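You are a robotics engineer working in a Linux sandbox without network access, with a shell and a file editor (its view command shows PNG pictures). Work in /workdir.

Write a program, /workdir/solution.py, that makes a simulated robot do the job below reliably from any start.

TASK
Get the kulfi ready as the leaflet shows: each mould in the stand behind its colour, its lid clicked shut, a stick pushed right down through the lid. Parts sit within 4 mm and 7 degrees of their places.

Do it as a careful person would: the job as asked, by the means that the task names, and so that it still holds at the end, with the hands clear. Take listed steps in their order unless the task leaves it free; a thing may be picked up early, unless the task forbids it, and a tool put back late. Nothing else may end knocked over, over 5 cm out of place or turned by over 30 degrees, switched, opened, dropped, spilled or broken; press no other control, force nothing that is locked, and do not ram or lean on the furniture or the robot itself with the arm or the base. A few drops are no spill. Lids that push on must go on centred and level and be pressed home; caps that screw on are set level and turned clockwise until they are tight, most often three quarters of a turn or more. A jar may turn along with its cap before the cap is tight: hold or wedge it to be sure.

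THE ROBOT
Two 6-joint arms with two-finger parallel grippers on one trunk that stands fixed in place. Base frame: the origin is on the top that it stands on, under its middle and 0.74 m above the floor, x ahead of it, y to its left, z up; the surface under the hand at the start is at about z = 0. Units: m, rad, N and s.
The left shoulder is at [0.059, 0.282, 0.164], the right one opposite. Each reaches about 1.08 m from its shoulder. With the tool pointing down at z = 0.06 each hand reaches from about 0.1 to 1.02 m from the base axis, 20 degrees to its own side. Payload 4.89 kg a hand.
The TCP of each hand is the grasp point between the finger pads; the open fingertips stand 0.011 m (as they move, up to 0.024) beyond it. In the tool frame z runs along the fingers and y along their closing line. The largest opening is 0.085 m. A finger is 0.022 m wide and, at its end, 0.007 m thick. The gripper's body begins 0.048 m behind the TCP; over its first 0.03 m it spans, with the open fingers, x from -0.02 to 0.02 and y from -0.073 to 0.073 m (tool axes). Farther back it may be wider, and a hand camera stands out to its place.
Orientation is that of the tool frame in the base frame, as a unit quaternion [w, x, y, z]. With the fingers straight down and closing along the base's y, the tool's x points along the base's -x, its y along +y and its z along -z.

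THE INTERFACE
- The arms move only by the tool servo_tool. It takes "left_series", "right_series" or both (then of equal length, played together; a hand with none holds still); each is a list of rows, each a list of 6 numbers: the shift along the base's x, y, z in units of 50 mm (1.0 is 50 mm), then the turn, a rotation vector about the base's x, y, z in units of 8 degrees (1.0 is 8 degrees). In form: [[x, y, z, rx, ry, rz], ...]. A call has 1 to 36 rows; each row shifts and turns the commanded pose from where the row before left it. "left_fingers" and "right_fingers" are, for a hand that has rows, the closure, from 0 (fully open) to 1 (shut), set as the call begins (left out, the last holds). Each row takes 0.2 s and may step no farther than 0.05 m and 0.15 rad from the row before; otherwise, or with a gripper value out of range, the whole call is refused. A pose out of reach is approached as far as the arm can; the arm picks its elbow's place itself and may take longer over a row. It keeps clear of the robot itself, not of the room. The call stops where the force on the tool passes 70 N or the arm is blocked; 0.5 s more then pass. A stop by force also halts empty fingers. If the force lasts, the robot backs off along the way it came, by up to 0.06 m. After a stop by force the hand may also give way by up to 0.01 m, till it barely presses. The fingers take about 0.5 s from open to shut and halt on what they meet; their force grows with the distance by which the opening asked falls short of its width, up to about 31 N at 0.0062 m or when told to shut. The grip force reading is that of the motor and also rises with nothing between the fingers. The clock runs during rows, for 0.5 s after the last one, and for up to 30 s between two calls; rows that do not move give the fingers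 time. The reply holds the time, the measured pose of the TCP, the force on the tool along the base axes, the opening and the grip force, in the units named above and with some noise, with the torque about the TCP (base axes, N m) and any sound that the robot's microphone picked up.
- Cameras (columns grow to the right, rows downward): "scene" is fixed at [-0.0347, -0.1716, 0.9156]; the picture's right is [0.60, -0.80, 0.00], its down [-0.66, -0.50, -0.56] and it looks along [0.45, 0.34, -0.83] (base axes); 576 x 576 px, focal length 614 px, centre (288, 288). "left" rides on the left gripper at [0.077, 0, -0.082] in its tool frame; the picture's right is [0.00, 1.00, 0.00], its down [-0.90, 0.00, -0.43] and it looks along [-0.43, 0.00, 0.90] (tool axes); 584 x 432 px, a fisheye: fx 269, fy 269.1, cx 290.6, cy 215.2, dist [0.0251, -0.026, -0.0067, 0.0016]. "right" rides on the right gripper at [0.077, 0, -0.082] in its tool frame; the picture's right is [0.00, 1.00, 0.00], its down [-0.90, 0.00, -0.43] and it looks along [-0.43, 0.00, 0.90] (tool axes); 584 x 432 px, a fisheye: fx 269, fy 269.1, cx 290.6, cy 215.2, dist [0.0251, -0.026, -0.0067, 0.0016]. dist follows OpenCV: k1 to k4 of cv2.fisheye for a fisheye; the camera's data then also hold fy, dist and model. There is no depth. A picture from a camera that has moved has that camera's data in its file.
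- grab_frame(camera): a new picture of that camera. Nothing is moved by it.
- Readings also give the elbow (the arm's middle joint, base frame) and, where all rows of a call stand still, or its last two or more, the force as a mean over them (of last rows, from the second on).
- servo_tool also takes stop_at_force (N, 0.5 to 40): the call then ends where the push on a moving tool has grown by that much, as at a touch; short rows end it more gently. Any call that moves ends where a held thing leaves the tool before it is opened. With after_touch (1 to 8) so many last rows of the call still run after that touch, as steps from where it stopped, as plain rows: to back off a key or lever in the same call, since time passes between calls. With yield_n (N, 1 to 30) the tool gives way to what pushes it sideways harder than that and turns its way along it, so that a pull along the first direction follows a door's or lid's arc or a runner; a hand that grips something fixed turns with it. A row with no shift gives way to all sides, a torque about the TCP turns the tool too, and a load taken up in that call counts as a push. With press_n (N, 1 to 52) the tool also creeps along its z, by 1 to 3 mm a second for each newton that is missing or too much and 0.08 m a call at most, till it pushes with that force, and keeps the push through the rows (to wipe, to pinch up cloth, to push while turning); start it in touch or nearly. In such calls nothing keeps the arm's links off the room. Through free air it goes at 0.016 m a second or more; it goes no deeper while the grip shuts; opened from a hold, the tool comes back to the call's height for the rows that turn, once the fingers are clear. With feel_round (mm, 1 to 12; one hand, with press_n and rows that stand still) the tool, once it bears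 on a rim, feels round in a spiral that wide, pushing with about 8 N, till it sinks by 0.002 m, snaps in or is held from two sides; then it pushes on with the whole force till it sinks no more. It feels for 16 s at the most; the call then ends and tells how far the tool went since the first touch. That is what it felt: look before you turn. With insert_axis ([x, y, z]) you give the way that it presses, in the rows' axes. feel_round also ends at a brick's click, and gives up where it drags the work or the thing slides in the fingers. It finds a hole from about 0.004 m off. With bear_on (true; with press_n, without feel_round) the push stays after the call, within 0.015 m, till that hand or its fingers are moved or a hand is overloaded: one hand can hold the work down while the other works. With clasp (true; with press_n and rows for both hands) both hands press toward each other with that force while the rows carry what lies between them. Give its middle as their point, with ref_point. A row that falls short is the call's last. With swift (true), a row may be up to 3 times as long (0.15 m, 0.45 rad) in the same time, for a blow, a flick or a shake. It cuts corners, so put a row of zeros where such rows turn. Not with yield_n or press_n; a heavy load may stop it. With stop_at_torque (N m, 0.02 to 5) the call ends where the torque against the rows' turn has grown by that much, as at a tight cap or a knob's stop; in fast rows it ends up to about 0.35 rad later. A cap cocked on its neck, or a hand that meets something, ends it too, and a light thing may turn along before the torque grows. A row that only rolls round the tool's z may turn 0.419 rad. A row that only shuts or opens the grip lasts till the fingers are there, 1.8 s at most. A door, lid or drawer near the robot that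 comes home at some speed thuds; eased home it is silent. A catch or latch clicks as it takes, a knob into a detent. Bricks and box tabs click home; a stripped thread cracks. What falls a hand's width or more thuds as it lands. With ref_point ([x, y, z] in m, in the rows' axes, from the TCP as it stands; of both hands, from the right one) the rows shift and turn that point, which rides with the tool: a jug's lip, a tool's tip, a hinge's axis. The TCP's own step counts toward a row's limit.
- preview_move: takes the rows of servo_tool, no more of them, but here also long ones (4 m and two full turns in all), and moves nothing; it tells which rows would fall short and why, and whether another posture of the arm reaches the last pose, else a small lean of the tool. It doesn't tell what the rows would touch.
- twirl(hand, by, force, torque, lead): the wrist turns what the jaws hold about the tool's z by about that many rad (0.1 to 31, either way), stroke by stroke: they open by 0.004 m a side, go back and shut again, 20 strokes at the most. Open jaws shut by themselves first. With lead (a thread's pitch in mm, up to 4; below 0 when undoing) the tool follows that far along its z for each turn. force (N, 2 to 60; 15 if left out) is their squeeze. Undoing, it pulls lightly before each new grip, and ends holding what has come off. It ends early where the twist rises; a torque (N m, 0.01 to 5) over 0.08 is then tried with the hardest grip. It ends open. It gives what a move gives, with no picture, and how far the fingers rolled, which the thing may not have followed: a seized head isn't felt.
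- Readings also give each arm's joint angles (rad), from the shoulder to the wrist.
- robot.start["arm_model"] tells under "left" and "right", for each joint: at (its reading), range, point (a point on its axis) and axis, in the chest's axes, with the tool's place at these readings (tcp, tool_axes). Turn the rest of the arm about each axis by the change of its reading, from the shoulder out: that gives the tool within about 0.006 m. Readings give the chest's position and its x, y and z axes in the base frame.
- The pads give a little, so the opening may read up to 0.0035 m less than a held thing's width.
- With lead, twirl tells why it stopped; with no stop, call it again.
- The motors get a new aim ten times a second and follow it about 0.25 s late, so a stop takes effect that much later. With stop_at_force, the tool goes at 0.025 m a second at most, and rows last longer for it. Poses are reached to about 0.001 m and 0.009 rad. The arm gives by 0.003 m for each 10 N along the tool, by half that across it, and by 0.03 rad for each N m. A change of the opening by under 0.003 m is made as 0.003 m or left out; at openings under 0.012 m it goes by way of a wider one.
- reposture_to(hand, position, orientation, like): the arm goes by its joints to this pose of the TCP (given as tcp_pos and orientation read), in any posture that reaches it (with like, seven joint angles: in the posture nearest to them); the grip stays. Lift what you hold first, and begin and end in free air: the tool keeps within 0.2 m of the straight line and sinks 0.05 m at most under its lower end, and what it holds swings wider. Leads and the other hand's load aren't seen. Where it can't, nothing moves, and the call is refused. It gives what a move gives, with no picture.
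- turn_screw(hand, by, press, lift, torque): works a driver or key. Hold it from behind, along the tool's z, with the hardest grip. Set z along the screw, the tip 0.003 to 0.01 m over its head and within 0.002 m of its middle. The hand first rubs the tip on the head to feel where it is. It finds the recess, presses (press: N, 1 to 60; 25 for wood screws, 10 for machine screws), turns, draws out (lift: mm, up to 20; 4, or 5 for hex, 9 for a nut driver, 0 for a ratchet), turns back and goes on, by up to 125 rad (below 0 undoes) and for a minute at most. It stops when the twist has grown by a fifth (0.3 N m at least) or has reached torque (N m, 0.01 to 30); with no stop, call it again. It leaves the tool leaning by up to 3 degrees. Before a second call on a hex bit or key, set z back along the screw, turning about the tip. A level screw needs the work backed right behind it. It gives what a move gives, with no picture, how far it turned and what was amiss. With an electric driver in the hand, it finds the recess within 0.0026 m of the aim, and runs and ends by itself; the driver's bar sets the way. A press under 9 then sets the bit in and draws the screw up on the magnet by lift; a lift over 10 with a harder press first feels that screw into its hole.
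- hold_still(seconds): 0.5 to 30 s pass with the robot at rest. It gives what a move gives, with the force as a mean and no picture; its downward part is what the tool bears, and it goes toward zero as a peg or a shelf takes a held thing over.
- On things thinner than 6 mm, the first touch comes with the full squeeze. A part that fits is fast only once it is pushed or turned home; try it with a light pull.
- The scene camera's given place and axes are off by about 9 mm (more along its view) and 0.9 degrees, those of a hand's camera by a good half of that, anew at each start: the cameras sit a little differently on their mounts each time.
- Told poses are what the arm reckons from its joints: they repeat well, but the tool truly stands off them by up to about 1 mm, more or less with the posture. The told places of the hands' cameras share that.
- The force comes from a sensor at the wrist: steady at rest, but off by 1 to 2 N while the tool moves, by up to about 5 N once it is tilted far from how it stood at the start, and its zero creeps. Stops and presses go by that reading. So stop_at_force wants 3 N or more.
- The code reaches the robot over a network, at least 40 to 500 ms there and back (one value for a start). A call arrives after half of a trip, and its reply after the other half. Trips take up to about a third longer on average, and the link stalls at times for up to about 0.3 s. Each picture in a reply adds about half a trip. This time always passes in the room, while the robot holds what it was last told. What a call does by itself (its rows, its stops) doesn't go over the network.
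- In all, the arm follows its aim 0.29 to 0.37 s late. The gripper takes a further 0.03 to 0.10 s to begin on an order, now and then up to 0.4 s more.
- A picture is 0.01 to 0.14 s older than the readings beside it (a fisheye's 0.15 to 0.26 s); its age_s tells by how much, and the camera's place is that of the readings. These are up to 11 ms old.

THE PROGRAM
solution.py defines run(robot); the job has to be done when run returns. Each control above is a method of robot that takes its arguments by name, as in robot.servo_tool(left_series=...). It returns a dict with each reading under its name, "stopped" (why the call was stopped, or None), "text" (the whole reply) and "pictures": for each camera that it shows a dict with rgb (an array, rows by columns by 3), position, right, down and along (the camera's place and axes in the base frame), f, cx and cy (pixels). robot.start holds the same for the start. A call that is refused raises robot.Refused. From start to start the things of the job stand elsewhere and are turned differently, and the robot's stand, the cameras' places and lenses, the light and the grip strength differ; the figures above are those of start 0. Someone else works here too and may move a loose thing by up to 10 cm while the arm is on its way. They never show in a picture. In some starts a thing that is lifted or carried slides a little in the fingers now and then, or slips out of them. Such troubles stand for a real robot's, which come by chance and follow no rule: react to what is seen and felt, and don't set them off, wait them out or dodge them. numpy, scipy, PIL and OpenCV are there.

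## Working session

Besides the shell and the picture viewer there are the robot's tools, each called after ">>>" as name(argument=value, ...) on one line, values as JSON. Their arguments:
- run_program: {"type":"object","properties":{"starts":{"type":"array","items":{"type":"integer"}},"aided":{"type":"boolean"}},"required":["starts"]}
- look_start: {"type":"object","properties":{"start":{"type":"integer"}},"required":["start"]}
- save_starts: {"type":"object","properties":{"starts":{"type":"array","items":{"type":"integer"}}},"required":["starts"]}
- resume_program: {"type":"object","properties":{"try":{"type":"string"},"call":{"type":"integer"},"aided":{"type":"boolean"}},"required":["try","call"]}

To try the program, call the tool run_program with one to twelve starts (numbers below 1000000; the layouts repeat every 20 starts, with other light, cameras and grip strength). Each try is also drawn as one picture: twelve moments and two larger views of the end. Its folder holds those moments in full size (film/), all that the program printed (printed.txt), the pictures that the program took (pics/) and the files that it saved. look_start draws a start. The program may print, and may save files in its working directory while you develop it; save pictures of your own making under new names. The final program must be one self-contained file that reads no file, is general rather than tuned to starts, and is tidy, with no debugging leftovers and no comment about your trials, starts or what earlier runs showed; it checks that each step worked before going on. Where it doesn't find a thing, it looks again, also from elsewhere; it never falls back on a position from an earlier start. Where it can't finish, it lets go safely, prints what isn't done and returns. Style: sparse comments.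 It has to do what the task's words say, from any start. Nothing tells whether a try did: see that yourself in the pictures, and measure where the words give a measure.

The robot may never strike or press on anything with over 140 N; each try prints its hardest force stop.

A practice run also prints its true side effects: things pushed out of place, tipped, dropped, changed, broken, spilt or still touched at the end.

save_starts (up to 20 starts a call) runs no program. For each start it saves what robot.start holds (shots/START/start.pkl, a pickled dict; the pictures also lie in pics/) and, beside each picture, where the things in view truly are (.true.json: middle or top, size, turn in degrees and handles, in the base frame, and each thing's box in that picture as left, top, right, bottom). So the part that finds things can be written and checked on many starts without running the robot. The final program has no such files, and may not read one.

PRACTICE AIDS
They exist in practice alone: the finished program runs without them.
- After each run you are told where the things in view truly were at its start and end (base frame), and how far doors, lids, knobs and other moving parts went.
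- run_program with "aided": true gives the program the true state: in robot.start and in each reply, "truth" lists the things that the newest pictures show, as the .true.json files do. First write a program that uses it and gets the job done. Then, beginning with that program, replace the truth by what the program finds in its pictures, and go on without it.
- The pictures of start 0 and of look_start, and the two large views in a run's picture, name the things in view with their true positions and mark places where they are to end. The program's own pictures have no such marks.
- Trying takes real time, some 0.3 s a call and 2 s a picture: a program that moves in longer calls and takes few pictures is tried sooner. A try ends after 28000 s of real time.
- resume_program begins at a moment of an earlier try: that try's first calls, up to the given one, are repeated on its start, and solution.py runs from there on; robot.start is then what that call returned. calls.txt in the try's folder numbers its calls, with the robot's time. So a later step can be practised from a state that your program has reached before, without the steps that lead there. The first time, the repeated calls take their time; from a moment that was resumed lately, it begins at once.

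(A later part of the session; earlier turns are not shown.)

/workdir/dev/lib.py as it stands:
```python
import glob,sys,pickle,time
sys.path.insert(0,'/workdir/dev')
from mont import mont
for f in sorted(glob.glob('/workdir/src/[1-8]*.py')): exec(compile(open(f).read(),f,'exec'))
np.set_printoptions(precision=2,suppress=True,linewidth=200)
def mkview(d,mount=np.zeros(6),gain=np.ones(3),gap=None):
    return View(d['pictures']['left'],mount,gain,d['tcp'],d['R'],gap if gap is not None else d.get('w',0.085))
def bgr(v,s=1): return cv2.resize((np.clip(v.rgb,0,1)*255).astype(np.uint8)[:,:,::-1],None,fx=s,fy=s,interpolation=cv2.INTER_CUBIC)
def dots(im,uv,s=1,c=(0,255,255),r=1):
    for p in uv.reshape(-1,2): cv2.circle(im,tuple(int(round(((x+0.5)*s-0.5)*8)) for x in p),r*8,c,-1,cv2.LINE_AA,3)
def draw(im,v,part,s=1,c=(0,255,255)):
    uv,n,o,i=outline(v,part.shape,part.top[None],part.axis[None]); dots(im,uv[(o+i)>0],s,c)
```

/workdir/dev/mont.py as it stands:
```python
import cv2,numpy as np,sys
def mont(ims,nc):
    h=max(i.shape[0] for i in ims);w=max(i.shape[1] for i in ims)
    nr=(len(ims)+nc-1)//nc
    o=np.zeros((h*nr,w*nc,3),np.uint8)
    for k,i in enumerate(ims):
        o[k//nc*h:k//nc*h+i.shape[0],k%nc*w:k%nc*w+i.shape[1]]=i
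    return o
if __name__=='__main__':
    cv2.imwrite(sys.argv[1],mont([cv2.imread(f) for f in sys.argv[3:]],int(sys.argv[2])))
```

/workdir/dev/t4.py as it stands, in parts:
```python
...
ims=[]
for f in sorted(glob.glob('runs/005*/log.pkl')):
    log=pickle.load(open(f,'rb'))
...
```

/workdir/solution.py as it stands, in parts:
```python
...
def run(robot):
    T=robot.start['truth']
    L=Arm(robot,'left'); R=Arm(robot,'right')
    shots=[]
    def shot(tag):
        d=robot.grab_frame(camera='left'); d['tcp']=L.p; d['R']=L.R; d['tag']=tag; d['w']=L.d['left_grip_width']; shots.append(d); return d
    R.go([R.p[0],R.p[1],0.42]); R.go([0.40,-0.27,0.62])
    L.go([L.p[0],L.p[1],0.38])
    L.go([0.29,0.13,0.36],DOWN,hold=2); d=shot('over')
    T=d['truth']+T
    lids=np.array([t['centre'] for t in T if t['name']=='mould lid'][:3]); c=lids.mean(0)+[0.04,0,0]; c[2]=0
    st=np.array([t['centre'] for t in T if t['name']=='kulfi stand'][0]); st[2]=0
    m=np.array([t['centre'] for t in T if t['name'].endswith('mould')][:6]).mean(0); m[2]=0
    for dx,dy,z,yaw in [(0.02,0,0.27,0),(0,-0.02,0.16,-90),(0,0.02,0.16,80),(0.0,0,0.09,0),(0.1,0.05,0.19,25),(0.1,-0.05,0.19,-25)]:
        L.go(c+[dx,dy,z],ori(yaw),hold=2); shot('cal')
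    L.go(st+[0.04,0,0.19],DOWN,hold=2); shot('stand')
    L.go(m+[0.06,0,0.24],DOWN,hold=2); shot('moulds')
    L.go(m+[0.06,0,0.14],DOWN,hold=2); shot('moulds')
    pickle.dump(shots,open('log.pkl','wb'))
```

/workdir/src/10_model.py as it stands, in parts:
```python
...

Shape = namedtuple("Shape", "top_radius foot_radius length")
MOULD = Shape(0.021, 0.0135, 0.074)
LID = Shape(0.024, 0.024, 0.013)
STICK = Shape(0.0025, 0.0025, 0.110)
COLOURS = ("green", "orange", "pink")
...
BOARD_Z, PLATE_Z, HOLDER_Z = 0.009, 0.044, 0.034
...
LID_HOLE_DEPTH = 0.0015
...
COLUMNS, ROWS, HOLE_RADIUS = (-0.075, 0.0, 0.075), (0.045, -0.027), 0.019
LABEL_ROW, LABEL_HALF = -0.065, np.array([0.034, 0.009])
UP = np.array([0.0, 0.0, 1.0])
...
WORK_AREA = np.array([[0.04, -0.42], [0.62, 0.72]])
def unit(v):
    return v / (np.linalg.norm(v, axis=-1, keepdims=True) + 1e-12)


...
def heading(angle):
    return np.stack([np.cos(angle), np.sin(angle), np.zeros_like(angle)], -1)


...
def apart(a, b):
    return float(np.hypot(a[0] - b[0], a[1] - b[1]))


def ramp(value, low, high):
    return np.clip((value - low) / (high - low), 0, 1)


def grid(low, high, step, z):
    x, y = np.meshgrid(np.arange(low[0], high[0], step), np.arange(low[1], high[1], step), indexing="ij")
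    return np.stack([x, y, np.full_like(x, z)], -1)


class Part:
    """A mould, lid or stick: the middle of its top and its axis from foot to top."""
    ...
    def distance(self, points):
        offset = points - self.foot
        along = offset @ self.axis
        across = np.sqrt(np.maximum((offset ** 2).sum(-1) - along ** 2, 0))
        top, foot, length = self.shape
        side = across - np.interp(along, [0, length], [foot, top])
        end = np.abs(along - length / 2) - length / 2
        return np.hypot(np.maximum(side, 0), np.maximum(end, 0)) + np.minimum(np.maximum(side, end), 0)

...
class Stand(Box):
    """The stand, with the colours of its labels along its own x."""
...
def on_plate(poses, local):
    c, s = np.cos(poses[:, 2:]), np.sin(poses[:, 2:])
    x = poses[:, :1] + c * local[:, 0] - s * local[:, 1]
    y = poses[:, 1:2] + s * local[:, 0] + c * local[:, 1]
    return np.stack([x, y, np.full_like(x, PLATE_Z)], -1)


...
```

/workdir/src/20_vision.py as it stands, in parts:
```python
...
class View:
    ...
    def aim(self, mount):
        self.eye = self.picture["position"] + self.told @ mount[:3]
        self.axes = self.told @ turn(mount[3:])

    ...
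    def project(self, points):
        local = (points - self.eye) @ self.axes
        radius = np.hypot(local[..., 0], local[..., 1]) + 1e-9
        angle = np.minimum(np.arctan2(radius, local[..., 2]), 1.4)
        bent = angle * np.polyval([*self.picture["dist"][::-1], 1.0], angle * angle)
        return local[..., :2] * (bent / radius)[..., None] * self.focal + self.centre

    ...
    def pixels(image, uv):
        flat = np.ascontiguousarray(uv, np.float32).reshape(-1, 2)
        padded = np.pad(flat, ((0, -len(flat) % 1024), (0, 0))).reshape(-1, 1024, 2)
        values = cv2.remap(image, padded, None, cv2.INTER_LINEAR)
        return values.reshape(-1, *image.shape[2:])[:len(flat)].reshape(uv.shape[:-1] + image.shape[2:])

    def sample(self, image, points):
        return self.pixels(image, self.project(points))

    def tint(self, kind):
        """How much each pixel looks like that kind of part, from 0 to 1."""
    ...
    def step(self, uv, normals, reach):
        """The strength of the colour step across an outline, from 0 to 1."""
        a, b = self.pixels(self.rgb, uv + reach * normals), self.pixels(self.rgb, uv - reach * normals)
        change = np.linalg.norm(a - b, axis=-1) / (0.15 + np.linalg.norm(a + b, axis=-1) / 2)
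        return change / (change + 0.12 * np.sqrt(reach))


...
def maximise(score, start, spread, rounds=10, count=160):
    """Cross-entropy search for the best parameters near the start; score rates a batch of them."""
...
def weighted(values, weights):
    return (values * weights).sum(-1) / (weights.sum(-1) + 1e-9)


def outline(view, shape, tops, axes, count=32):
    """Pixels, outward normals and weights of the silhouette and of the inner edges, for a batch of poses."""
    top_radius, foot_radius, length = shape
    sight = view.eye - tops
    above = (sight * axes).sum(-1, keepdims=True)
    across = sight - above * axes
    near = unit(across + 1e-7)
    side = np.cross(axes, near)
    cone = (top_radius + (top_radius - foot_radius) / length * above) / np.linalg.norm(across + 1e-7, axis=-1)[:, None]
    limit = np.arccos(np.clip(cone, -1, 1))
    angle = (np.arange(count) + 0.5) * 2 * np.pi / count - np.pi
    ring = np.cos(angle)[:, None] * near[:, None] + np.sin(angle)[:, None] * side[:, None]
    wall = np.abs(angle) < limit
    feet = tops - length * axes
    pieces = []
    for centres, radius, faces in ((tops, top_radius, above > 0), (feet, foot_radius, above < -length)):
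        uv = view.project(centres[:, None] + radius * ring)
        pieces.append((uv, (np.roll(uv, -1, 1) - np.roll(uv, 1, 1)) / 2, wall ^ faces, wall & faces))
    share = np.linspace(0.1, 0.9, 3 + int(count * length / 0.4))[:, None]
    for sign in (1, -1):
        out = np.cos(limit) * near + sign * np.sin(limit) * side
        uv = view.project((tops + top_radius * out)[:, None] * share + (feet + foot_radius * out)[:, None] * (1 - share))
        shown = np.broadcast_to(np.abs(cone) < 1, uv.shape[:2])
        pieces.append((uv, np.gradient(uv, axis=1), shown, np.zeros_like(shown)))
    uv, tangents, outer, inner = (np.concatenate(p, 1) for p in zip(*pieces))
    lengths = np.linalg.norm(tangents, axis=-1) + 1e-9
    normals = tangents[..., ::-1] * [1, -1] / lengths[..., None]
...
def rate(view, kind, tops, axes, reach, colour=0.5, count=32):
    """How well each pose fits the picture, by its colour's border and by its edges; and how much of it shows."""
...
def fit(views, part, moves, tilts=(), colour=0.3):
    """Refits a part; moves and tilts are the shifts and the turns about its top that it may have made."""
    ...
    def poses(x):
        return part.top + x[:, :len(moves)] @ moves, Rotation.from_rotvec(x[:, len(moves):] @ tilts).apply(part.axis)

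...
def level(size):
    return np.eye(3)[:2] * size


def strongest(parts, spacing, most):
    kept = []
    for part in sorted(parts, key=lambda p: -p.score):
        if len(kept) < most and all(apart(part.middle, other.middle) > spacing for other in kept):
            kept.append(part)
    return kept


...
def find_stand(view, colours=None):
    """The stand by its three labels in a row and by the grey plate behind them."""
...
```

View /workdir/dev/m1.png

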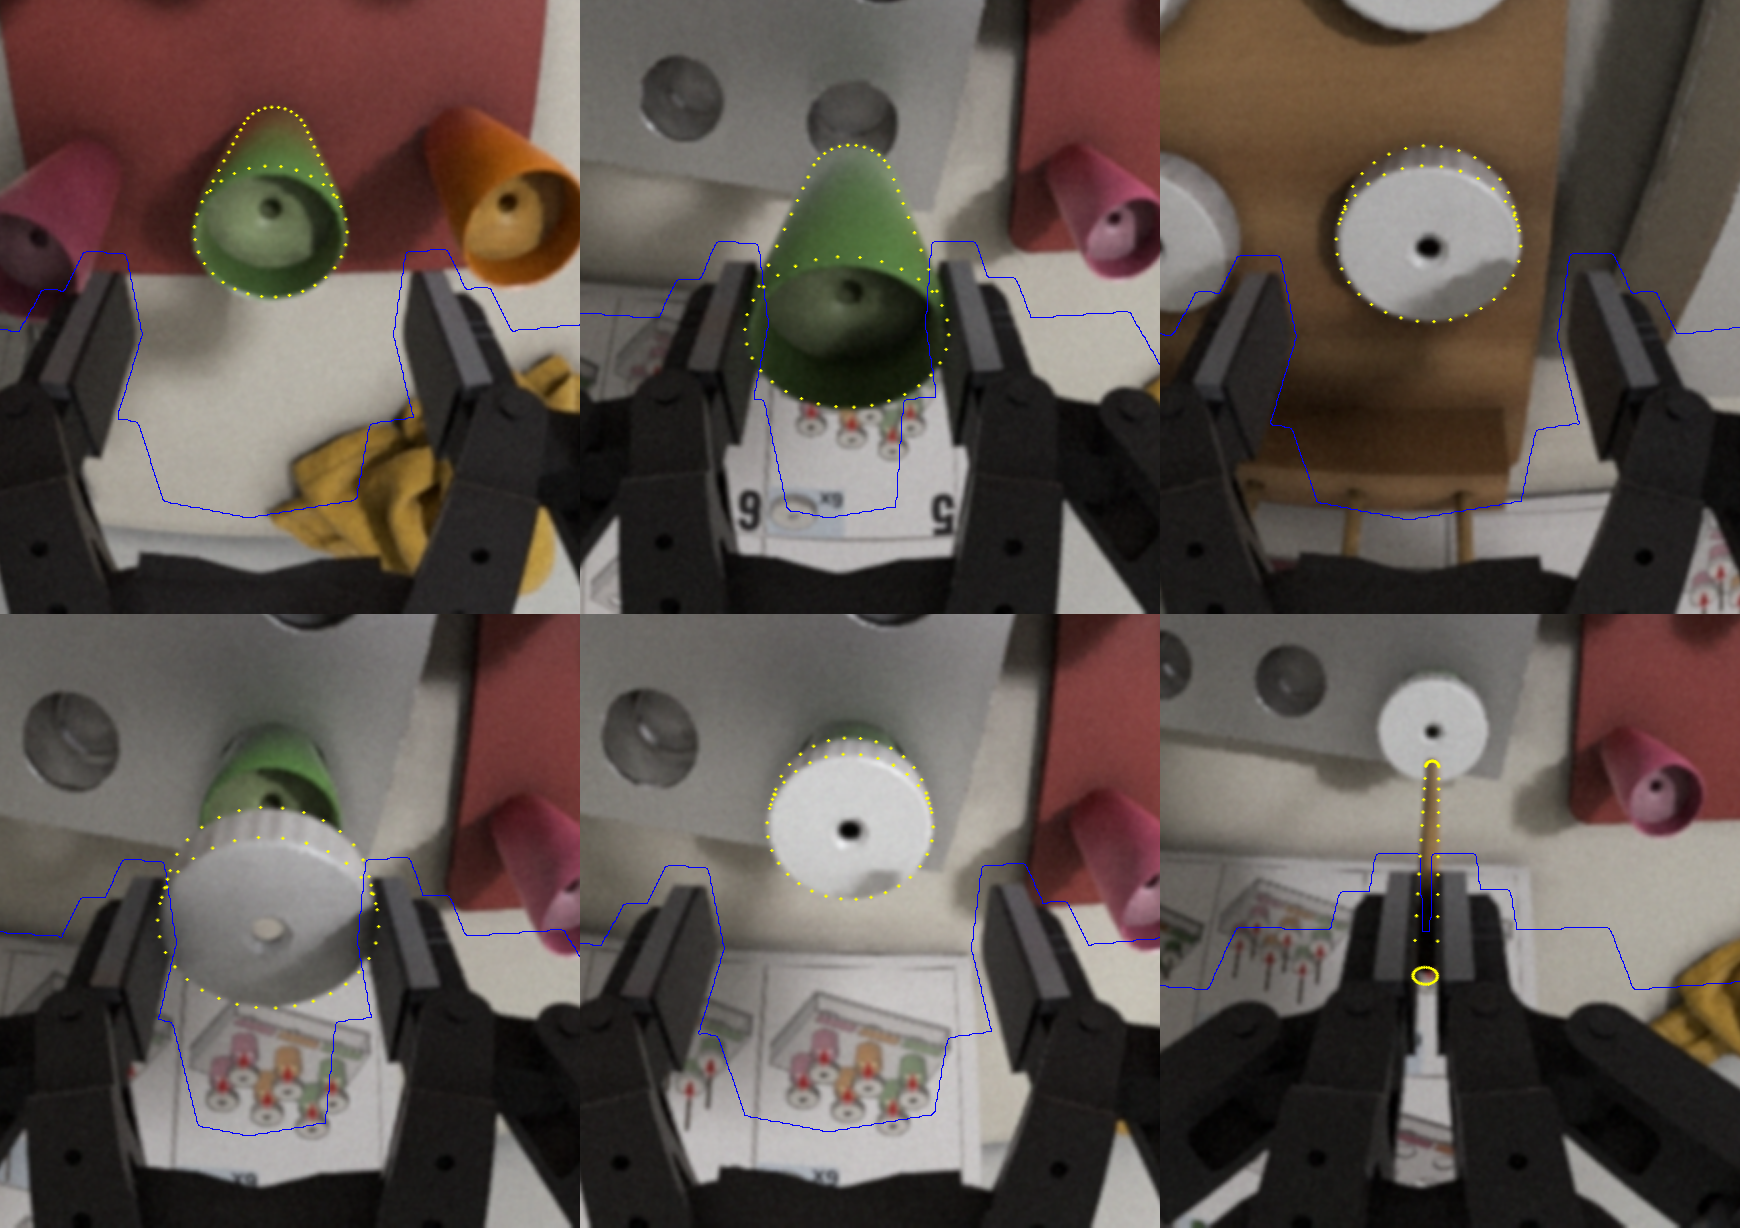

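```bash
cd /workdir; python3 - <<'E'
s=open('src/10_model.py').read()
s=s.replace('''Shape = namedtuple("Shape", "top_radius foot_radius length")
MOULD = Shape(0.021, 0.0135, 0.074)
LID = Shape(0.024, 0.024, 0.013)
STICK = Shape(0.0025, 0.0025, 0.110)''','''Shape = namedtuple("Shape", "top_radius foot_radius length lip")
MOULD = Shape(0.021, 0.0135, 0.074, 0.0013)
LID = Shape(0.024, 0.024, 0.013, 0.0003)
STICK = Shape(0.0025, 0.0025, 0.110, 0.0)''')
s=s.replace("top, foot, length = self.shape","top, foot, length, _ = self.shape")
open('src/10_model.py','w').write(s)
s=open('src/20_vision.py').read()
s=s.replace("top_radius, foot_radius, length = shape","top_radius, foot_radius, length, lip = shape")
s=s.replace('''    for centres, radius, faces in ((tops, top_radius, above > 0), (feet, foot_radius, above < -length)):
        uv = view.project(centres[:, None] + radius * ring)
        pieces.append((uv, (np.roll(uv, -1, 1) - np.roll(uv, 1, 1)) / 2, wall ^ faces, wall & faces))
''','''    for centres, radius, inset, faces in ((tops, top_radius, lip, above > 0), (feet, foot_radius, 0, above < -length)):
        uv = view.project(centres[:, None] + (radius - inset * (wall & faces))[..., None] * ring)
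        pieces.append((uv, (np.roll(uv, -1, 1) - np.roll(uv, 1, 1)) / 2, wall ^ faces, wall & faces))
''')
s+='''

def stand_edges(empty):
    """Points and outward normals, on the plate, of the labels' borders and of the empty holes."""
    points, normals = [], []
    for x in COLUMNS:
        for sign in (1, -1):
            for share in np.linspace(-0.92, 0.92, 12):
                points.append([x + share * LABEL_HALF[0], LABEL_ROW + sign * LABEL_HALF[1]])
                normals.append([0, sign])
            for share in np.linspace(-0.8, 0.8, 6):
                points.append([x + sign * LABEL_HALF[0], LABEL_ROW + share * LABEL_HALF[1]])
                normals.append([sign, 0])
    for centre in empty:
        for normal in heading(np.linspace(0, 2 * np.pi, 24, endpoint=False))[:, :2]:
            points.append(centre + HOLE_RADIUS * normal)
            normals.append(normal)
    return np.array(points), np.array(normals)


def fit_stand(view, stand, filled=(), spread=0.004):
    """Refits the stand; its score tells how clearly its labels and empty holes show where they should."""
    empty = [(x, y) for (kind, x), (row, y) in product(zip(stand.colours, COLUMNS), enumerate(ROWS))
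             if (kind, row) not in filled]
    points, normals = stand_edges(empty)
    labels = len(COLUMNS) * 36

    def score(poses, reach):
        uv = view.project(on_plate(poses, points))
        along = view.project(on_plate(poses, points + 0.001 * normals[:, ::-1] * [-1, 1])) - uv
        across = unit(along)[..., ::-1] * [1, -1]
        free = view.pixels(view.free, uv)
        return weighted(view.step(uv, across, reach), free) * ramp(free.mean(1), 0.1, 0.25)

    scale = np.array([spread, spread, spread * 8])
    pose = maximise(lambda p: score(p, 3.0), stand.pose, scale, 5)
    pose = maximise(lambda p: score(p, 1.0), pose, scale / 5, 6)
    inside = view.project(on_plate(pose[None], (points - 0.002 * normals)[:labels]))[0].reshape(3, -1, 2)
    free = view.pixels(view.free, inside)
    painted = np.array([view.pixels(view.tint(kind), uv) for kind, uv in zip(stand.colours, inside)])
    paint = weighted(painted.ravel(), free.ravel()) if free.sum() > 12 else 0.6
    return Stand(pose, stand.colours, float(score(pose[None], 1.5)[0] * ramp(paint, 0.2, 0.6)))


# ---------------------------------------------------------------- lids, moulds and sticks

def ring_mean(image, inner, outer):
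    radius = np.hypot(*np.mgrid[-int(outer):int(outer) + 1, -int(outer):int(outer) + 1])
    kernel = ((radius >= inner) & (radius <= outer)).astype(np.float32)
    return cv2.filter2D(image, -1, kernel / kernel.sum())


def peaks(score, size, least):
    i, j = np.nonzero((score == ndimage.maximum_filter(score, size)) & (score > least))
    order = np.argsort(-score[i, j])
    return i[order], j[order]


def find_lids(view, z):
    """Lids with their tops at about that height: even white discs with a dark middle."""
    points = grid(*WORK_AREA, 0.001, z)
    uv = view.project(points)
    white = view.pixels(view.rgb, uv).min(-1)
    disc = ring_mean(white, 7, 19)
    rough = np.sqrt(np.maximum(ring_mean(white * white, 7, 19) - disc * disc, 0))
    score = (disc - ring_mean(white, 0, 2) - rough) / (disc + 0.1)
    score *= ring_mean(view.pixels(view.tint("lid") * view.free, uv), 7, 19) > 0.6
    lids = [fit([view], Part("lid", p), level(0.001), colour=0.0) for p in points[peaks(score, 25, 0.12)][:14]]
    return strongest([lid for lid in lids if lid.score > 0.45], 0.035, 12)


def lid_hole(view, top):
    """The middle of the dark hole of a level lid, at the height of its top; None where it doesn't show."""
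    centre = top - UP * LID_HOLE_DEPTH
    for _ in range(4):
        points = grid(centre - 0.009, centre + 0.009, 0.00025, centre[2])
        uv = view.project(points)
        grey = view.pixels(view.rgb, uv).mean(-1)
        radius = np.linalg.norm(points - centre, axis=-1)
        white, dark = np.percentile(grey[radius > 0.0065], 30), grey[radius < 0.005].min()
        if dark > 0.7 * white or view.pixels(view.free, uv).min() < 0.5:
            return None
        weights = np.maximum(0.55 * white + 0.45 * dark - grey, 0) * (radius < 0.006)
        centre = np.tensordot(weights, points, 2) / weights.sum()
    return centre + UP * LID_HOLE_DEPTH if apart(centre, top) < 0.005 else None


def calibrate(views, lids):
    """The error of the camera's mount and the lids' places, from their holes seen out of several poses."""
    tops, sightings = np.array([lid.top for lid in lids]), []
    for view in views:
        for lid in find_lids(view, tops[0, 2]):
            gaps = np.linalg.norm(tops - lid.top, axis=1)
            hole = lid_hole(view, lid.top)
            if gaps.min() < 0.03 and hole is not None:
                sightings.append((view, gaps.argmin(), view.project(hole - UP * LID_HOLE_DEPTH)))

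    def residuals(x):
        for view in views:
            view.aim(x[:6])
        holes = np.c_[x[6:].reshape(-1, 2), tops[:, 2] - LID_HOLE_DEPTH]
        misses = [view.project(holes[k]) - uv for view, k, uv in sightings]
        return np.concatenate([*misses, x[:3] * 10, x[3:6] * 5, x[6:] - tops[:, :2].ravel()])

    x = np.r_[np.zeros(6), tops[:, :2].ravel()]
    for loss, scale in (("soft_l1", 1.0), ("cauchy", 0.4)):
        x = least_squares(residuals, x, loss=loss, f_scale=scale, x_scale=0.001).x
    good = np.linalg.norm(residuals(x)[:2 * len(sightings)].reshape(-1, 2), axis=1) < 0.8
    support = [sum(ok for ok, s in zip(good, sightings) if s[0] is view) for view in views]
    return x[:6], support


def find_standing_moulds(view, z=BOARD_Z + MOULD.length):
    points = grid(*WORK_AREA, 0.003, z)
    uv = view.project(points)
    moulds = []
    for kind in COLOURS:
        tops = points[ring_mean(view.pixels(view.tint(kind) * view.free, uv), 0, 6) > 0.45]
        if len(tops):
            scores = rate(view, kind, tops, UP, 2.0, 0.7, 16)[0]
            rough = strongest([Part(kind, t, score=s) for t, s in zip(tops, scores) if s > 0.3], 0.03, 5)
            moulds += [fit([view], part, level(0.002), colour=0.5) for part in rough]
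    return strongest([m for m in moulds if m.score > 0.45], 0.03, 9)


def streak(view, points, axes):
    """How much a thin bamboo-coloured line along the axes shows at the points; and whether they show."""
    side = unit(np.cross(points - view.eye, axes)) * 0.005
    uv = view.project(points)
    shift = view.project(points + side) - uv
    middle, left, right = (view.pixels(view.rgb, uv + s * shift) for s in (0, 1, -1))
    ridge = np.sqrt(np.maximum(((middle - left) * (middle - right)).sum(-1), 0))
    ridge /= 0.1 + np.linalg.norm(middle, axis=-1)
    return ridge / (ridge + 0.12) * view.pixels(view.tint("stick"), uv), view.pixels(view.free, uv)


def rate_sticks(views, tops, axes, shown_length):
    """How well sticks with these tops fit the views, over that much of their length."""
    drops = np.linspace(0.004, shown_length, 12)[:, None]
    axes = np.broadcast_to(axes, tops.shape)[..., None, :]
    scores = []
    for view in views:
        line, free = streak(view, tops[..., None, :] - drops * axes, axes)
        beyond = streak(view, tops[..., None, :] + np.array([[0.006], [0.012]]) * axes, axes)[0].mean(-1)
        scores.append((weighted(line, free) - 0.2 * beyond) * ramp(free.mean(-1), 0.2, 0.5))
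    return (np.mean(scores, 0) + np.min(scores, 0)) / 2


def fit_stick(views, stick, moves, shown_length=0.075):
    moves = np.reshape(moves, (-1, 3))
    x = maximise(lambda x: rate_sticks(views, stick.top + x @ moves, stick.axis, shown_length),
                 np.zeros(len(moves)), np.ones(len(moves)), 6)
    top = stick.top + x @ moves
    return Part("stick", top, stick.axis, float(rate_sticks(views, top[None], stick.axis, shown_length)[0]))


def find_standing_sticks(views, near):
    points = grid(near - 0.2, near + 0.2, 0.002, BOARD_Z + STICK.length)
    score = rate_sticks(views, points, UP, 0.075)
    sticks = [fit_stick(views, Part("stick", p), level(0.001)) for p in points[peaks(score, 11, 0.2)][:10]]
    return strongest([s for s in sticks if s.score > 0.3], 0.02, 10)
'''
open('src/20_vision.py','w').write(s)
E
cat > dev/t6.py <<'E'
from lib import *
out={}
for f in sorted(glob.glob('runs/005*/log.pkl')):
    log=pickle.load(open(f,'rb')); t0=time.time()
    T=log[0]['truth']
    tr=lambda n:np.array([t['centre'] for t in T if n in t['name']])
    V=[mkview(d) for d in log]
    lids=find_lids(V[0],0.022); n0=[round(l.score,2) for l in lids]
    lids=find_lids(V[1],0.022); n1=[round(l.score,2) for l in lids]
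    w=np.mean([V[1].sample(V[1].rgb,l.top+0.013*heading(np.arange(12)*0.52)).mean(0) for l in lids],0); gain=w.mean()/w
    mount,sup=calibrate(V[1:7],lids)
    print(f[9:16],n0,n1,'mount',mount[:3]*1e3,np.degrees(mount[3:]),sup,'%.1fs'%(time.time()-t0))
    V=[mkview(d,mount,gain) for d in log]; out[f]=(mount,gain)
    t0=time.time(); st=find_stand(V[0]); t1=time.time()-t0; s0=fit_stand(V[0],st); s1=fit_stand(V[7],s0)
    ts=[t for t in T if t['name']=='kulfi stand'][0]
    print('   stand',st.colours==COLOURS,'%.2f %.1fs'%(st.score,t1),[((s.pose[:2]-ts['centre'][:2])*1e3,round((np.degrees(s.pose[2])-ts['yaw']+180)%360-180,1),round(s.score,2)) for s in (s0,s1)])
    def rep(P,G): return ' '.join('%s%.2f(%.1f,%.1f)'%(p.kind[0],p.score,*((p.top-G[np.linalg.norm(G[:,:2]-p.top[:2],axis=1).argmin()])[:2]*1e3)) for p in P)
    G=np.array([t['centre'] for t in T if t['name'].endswith('mould')])
    for k in (0,8): t0=time.time(); print('   moulds',k,rep(find_standing_moulds(V[k]),G),'%.1fs'%(time.time()-t0))
    c=np.mean([l.top for l in lids],0); t0=time.time()
    print('   sticks',rep(find_standing_sticks(V[5:7],c),tr('stick')),'%.1fs'%(time.time()-t0))
pickle.dump(out,open('dev/cal005.pkl','wb'))
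E
python3 dev/t6.py
```

```text
start1/ [0.77, 0.77, 0.77, 0.74, 0.73] [0.79, 0.78, 0.77, 0.77] mount [-2.62 -4.1  10.95] [-0.36 -0.23 -0.28] [np.int64(4), np.int64(4), np.int64(4), np.int64(3), np.int64(4), np.int64(3)] 3.1s
   stand True 0.98 0.4s [(array([-0.67, -0.12]), np.float64(-0.4), 0.69), (array([0.28, 0.16]), np.float64(-0.3), 0.71)]
   moulds 0 o0.75(-1.2,-3.5) o0.70(-0.4,-1.8) g0.66(-0.6,-1.0) g0.63(-1.2,-2.3) p0.61(-1.2,-2.4) p0.57(-0.7,-2.6) 0.4s
   moulds 8 o0.78(2.3,1.1) p0.78(0.6,-0.0) p0.77(1.8,-0.5) g0.74(-0.6,-0.5) g0.74(0.7,-1.6) o0.73(-0.3,-2.2) 0.3s
   sticks s0.83(-1.3,-2.9) s0.69(3.3,-1.0) s0.68(2.1,0.7) s0.62(-109.2,-4.0) s0.61(6.1,2.3) s0.57(1.6,-0.9) s0.57(2.2,-1.1) s0.56(-70.5,-2.7) s0.54(-133.0,15.2) s0.35(-67.6,-4.8) 0.4s
start14 [0.79, 0.78, 0.77, 0.77, 0.74, 0.73] [0.8, 0.79, 0.79, 0.79, 0.79, 0.78] mount [2.71 1.6  5.87] [-0.84 -0.29 -0.24] [np.int64(6), np.int64(6), np.int64(6), np.int64(4), np.int64(5), np.int64(5)] 4.8s
   stand True 0.96 0.4s [(array([-0.91, -0.81]), np.float64(0.0), 0.68), (array([-0.93, -0.2 ]), np.float64(0.1), 0.71)]
   moulds 0 o0.78(1.1,-2.0) o0.71(-0.4,-2.9) g0.66(0.2,-1.0) g0.62(-0.2,-3.0) p0.58(1.9,-1.9) p0.58(0.7,-3.3) 0.3s
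   moulds 8 g0.79(-0.5,-0.9) o0.77(0.3,1.6) p0.76(-0.3,0.4) p0.74(0.5,-1.0) g0.74(-0.2,-0.2) o0.72(-0.5,-2.1) 0.2s
   sticks s0.79(-0.3,-1.6) s0.69(2.1,-1.0) s0.62(-0.1,0.1) s0.60(1.1,-1.6) s0.58(-110.0,-3.0) s0.56(1.4,-1.3) s0.55(0.4,-1.3) s0.53(-69.3,-0.1) s0.35(-68.7,0.3) s0.33(-133.9,13.3) 0.4s
start15 [0.78, 0.77, 0.77, 0.76, 0.72, 0.72, 0.54, 0.53, 0.49] [0.81, 0.8, 0.79, 0.79, 0.79, 0.78] mount [-1.08  0.85 -1.57] [-0.21 -0.38  0.38] [np.int64(6), np.int64(6), np.int64(6), np.int64(4), np.int64(5), np.int64(5)] 4.7s
   stand True 0.96 0.4s [(array([-0.21, -0.36]), np.float64(-0.1), 0.69), (array([-0.03, -0.1 ]), np.float64(-0.0), 0.71)]
   moulds 0 o0.75(0.5,-1.9) g0.71(1.2,-0.5) o0.70(1.8,-1.0) p0.65(-1.1,0.1) g0.61(-0.1,-2.6) p0.60(-0.3,-0.2) 0.3s
   moulds 8 o0.79(1.7,1.2) g0.78(0.1,-0.6) p0.76(1.8,-0.4) p0.75(0.8,0.5) o0.74(-0.0,-1.7) g0.71(1.3,-0.8) 0.3s
   sticks s0.75(0.2,-0.8) s0.68(0.9,0.3) s0.64(-0.2,0.5) s0.61(-110.3,-2.5) s0.58(1.5,-0.6) s0.57(0.1,-1.1) s0.57(1.8,-0.8) s0.52(-136.3,11.7) s0.52(-70.4,1.6) s0.41(-70.0,-1.0) 0.5s
start18 [0.79, 0.78, 0.75, 0.74] [0.81, 0.8, 0.79] mount [-1.43 -1.22 -5.25] [-0.18  0.14  0.12] [np.int64(3), np.int64(3), np.int64(3), np.int64(2), np.int64(3), np.int64(2)] 3.5s
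   stand True 0.98 0.4s [(array([-2.  ,  0.02]), np.float64(0.2), 0.71), (array([-1.76,  0.16]), np.float64(0.2), 0.73)]
   moulds 0 o0.79(-0.7,-0.5) o0.79(-0.0,-0.9) g0.67(-1.1,0.6) g0.63(-1.7,-0.7) p0.61(-1.9,-0.4) p0.53(-1.2,0.0) 0.5s
   moulds 8 o0.81(1.2,1.4) p0.80(-0.5,1.1) g0.78(-0.2,0.1) p0.77(1.6,0.6) g0.76(0.5,0.1) o0.75(0.3,-0.7) 0.3s
   sticks s0.84(-1.3,-1.1) s0.66(1.3,0.3) s0.63(-73.4,-3.1) s0.62(-111.8,-4.1) s0.61(1.7,1.6) s0.61(0.9,-1.1) s0.60(1.4,-0.6) s0.59(5.7,3.5) s0.57(-135.0,17.8) s0.49(-73.0,3.2) 0.5s
start4/ [0.8, 0.79, 0.78, 0.77, 0.75, 0.74, 0.55, 0.52] [0.81, 0.81, 0.8, 0.8, 0.8, 0.79] mount [3.05 5.71 0.42] [-0.32  0.13 -0.17] [np.int64(6), np.int64(6), np.int64(6), np.int64(4), np.int64(5), np.int64(5)] 4.7s
   stand True 0.98 0.4s [(array([-0.18,  1.  ]), np.float64(-0.3), 0.7), (array([-0.24,  0.51]), np.float64(-0.2), 0.73)]
   moulds 0 o0.80(0.9,0.3) o0.76(1.3,-0.8) g0.68(1.0,1.7) p0.67(1.0,0.3) g0.65(0.0,0.8) p0.58(2.0,-0.3) 0.4s
   moulds 8 g0.82(0.8,-0.3) p0.79(2.0,0.9) o0.79(2.0,0.6) p0.78(2.5,0.2) g0.75(2.0,-0.2) o0.73(1.1,-1.2) 0.3s
   sticks s0.76(1.7,-0.2) s0.68(1.1,0.5) s0.61(1.4,1.2) s0.61(2.2,-1.0) s0.58(-108.5,-2.4) s0.58(-68.2,0.2) s0.57(1.3,0.2) s0.53(2.5,0.1) s0.46(-68.0,1.3) s0.43(-132.9,14.8) 0.5s
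start6/ [0.76, 0.75] [0.81, 0.79] mount [-0.36  1.2  -2.17] [-0.22  0.49 -0.01] [np.int64(2), np.int64(2), np.int64(2), np.int64(1), np.int64(2), np.int64(1)] 2.7s
   stand True 0.94 0.5s [(array([-1.05, -0.78]), np.float64(-0.3), 0.74), (array([-0.75, -0.35]), np.float64(-0.3), 0.73)]
   moulds 0 o0.77(1.5,-1.5) o0.75(0.2,-2.2) g0.65(0.0,0.4) g0.62(-0.1,-3.3) p0.58(-0.3,-2.7) p0.53(1.3,-2.3) o0.48(209.1,6.9) 0.5s
   moulds 8 p0.80(0.8,-0.1) o0.80(1.8,0.6) g0.79(0.2,-1.5) p0.79(1.0,-0.6) g0.76(0.8,-0.3) o0.75(-0.2,-2.3) 0.3s
   sticks s0.84(2.2,-0.1) s0.68(2.8,-0.6) s0.67(2.8,0.2) s0.66(-109.1,-14.1) s0.63(1.4,-0.8) s0.63(0.7,-1.5) s0.59(1.6,-1.9) s0.52(-70.9,-9.4) s0.48(-69.0,-9.3) s0.45(-135.0,1.6) 0.4s
start7/ [0.77, 0.77, 0.76, 0.75, 0.72, 0.71, 0.57, 0.55] [0.82, 0.81, 0.8, 0.8, 0.79, 0.79] mount [ 1.68  1.56 12.28] [-0.19  0.17 -0.68] [np.int64(6), np.int64(6), np.int64(6), np.int64(4), np.int64(4), np.int64(4)] 5.1s
   stand True 1.01 0.4s [(array([ 0.29, -1.54]), np.float64(-0.3), 0.74), (array([ 0.26, -1.48]), np.float64(-0.3), 0.73)]
   moulds 0 o0.79(-0.9,-1.4) o0.72(0.3,0.2) p0.72(-0.9,-0.1) g0.66(-0.2,-0.5) g0.64(-1.3,-0.9) p0.61(1.2,-1.6) 0.2s
   moulds 8 g0.83(-0.1,-0.9) p0.80(0.8,0.3) o0.79(0.9,0.3) o0.77(-0.5,-2.2) p0.76(2.0,-0.8) g0.75(1.1,-0.5) 0.3s
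   sticks s0.75(-0.6,-0.9) s0.69(0.4,0.2) s0.68(1.7,-0.5) s0.62(2.2,-1.5) s0.60(0.3,-0.9) s0.60(-69.2,-0.3) s0.58(-0.2,-0.2) s0.54(-109.2,-3.7) s0.43(-68.0,2.7) s0.35(-126.5,17.8) 0.5s
start8/ [0.79, 0.78, 0.77, 0.77, 0.73, 0.73, 0.52] [0.81, 0.8, 0.8, 0.79, 0.79, 0.78] mount [2.6  0.58 7.54] [ 0.12  0.73 -0.21] [np.int64(6), np.int64(6), np.int64(6), np.int64(4), np.int64(5), np.int64(5)] 5.4s
   stand True 0.95 0.4s [(array([-0.79,  0.7 ]), np.float64(0.4), 0.71), (array([-0.67,  0.56]), np.float64(0.3), 0.71)]
   moulds 0 o0.73(-0.8,-2.4) o0.70(-0.4,0.5) p0.66(-2.4,-0.7) g0.65(-0.8,-1.3) g0.63(-0.2,-1.6) p0.62(-0.0,-1.9) 0.4s
   moulds 8 g0.82(-0.4,-0.6) p0.81(-1.3,-0.3) o0.76(-1.2,1.0) o0.74(-1.3,-2.6) g0.73(-0.2,-1.4) p0.72(0.8,-0.1) 0.3s
   sticks s0.81(-2.0,-2.1) s0.67(1.3,-1.1) s0.63(-1.6,-0.9) s0.60(0.3,-1.3) s0.59(-0.9,-1.5) s0.58(-1.1,-0.8) s0.55(-111.0,-3.3) s0.54(-70.6,-0.2) s0.46(-135.4,13.7) s0.41(-70.1,0.2) 0.5s
```

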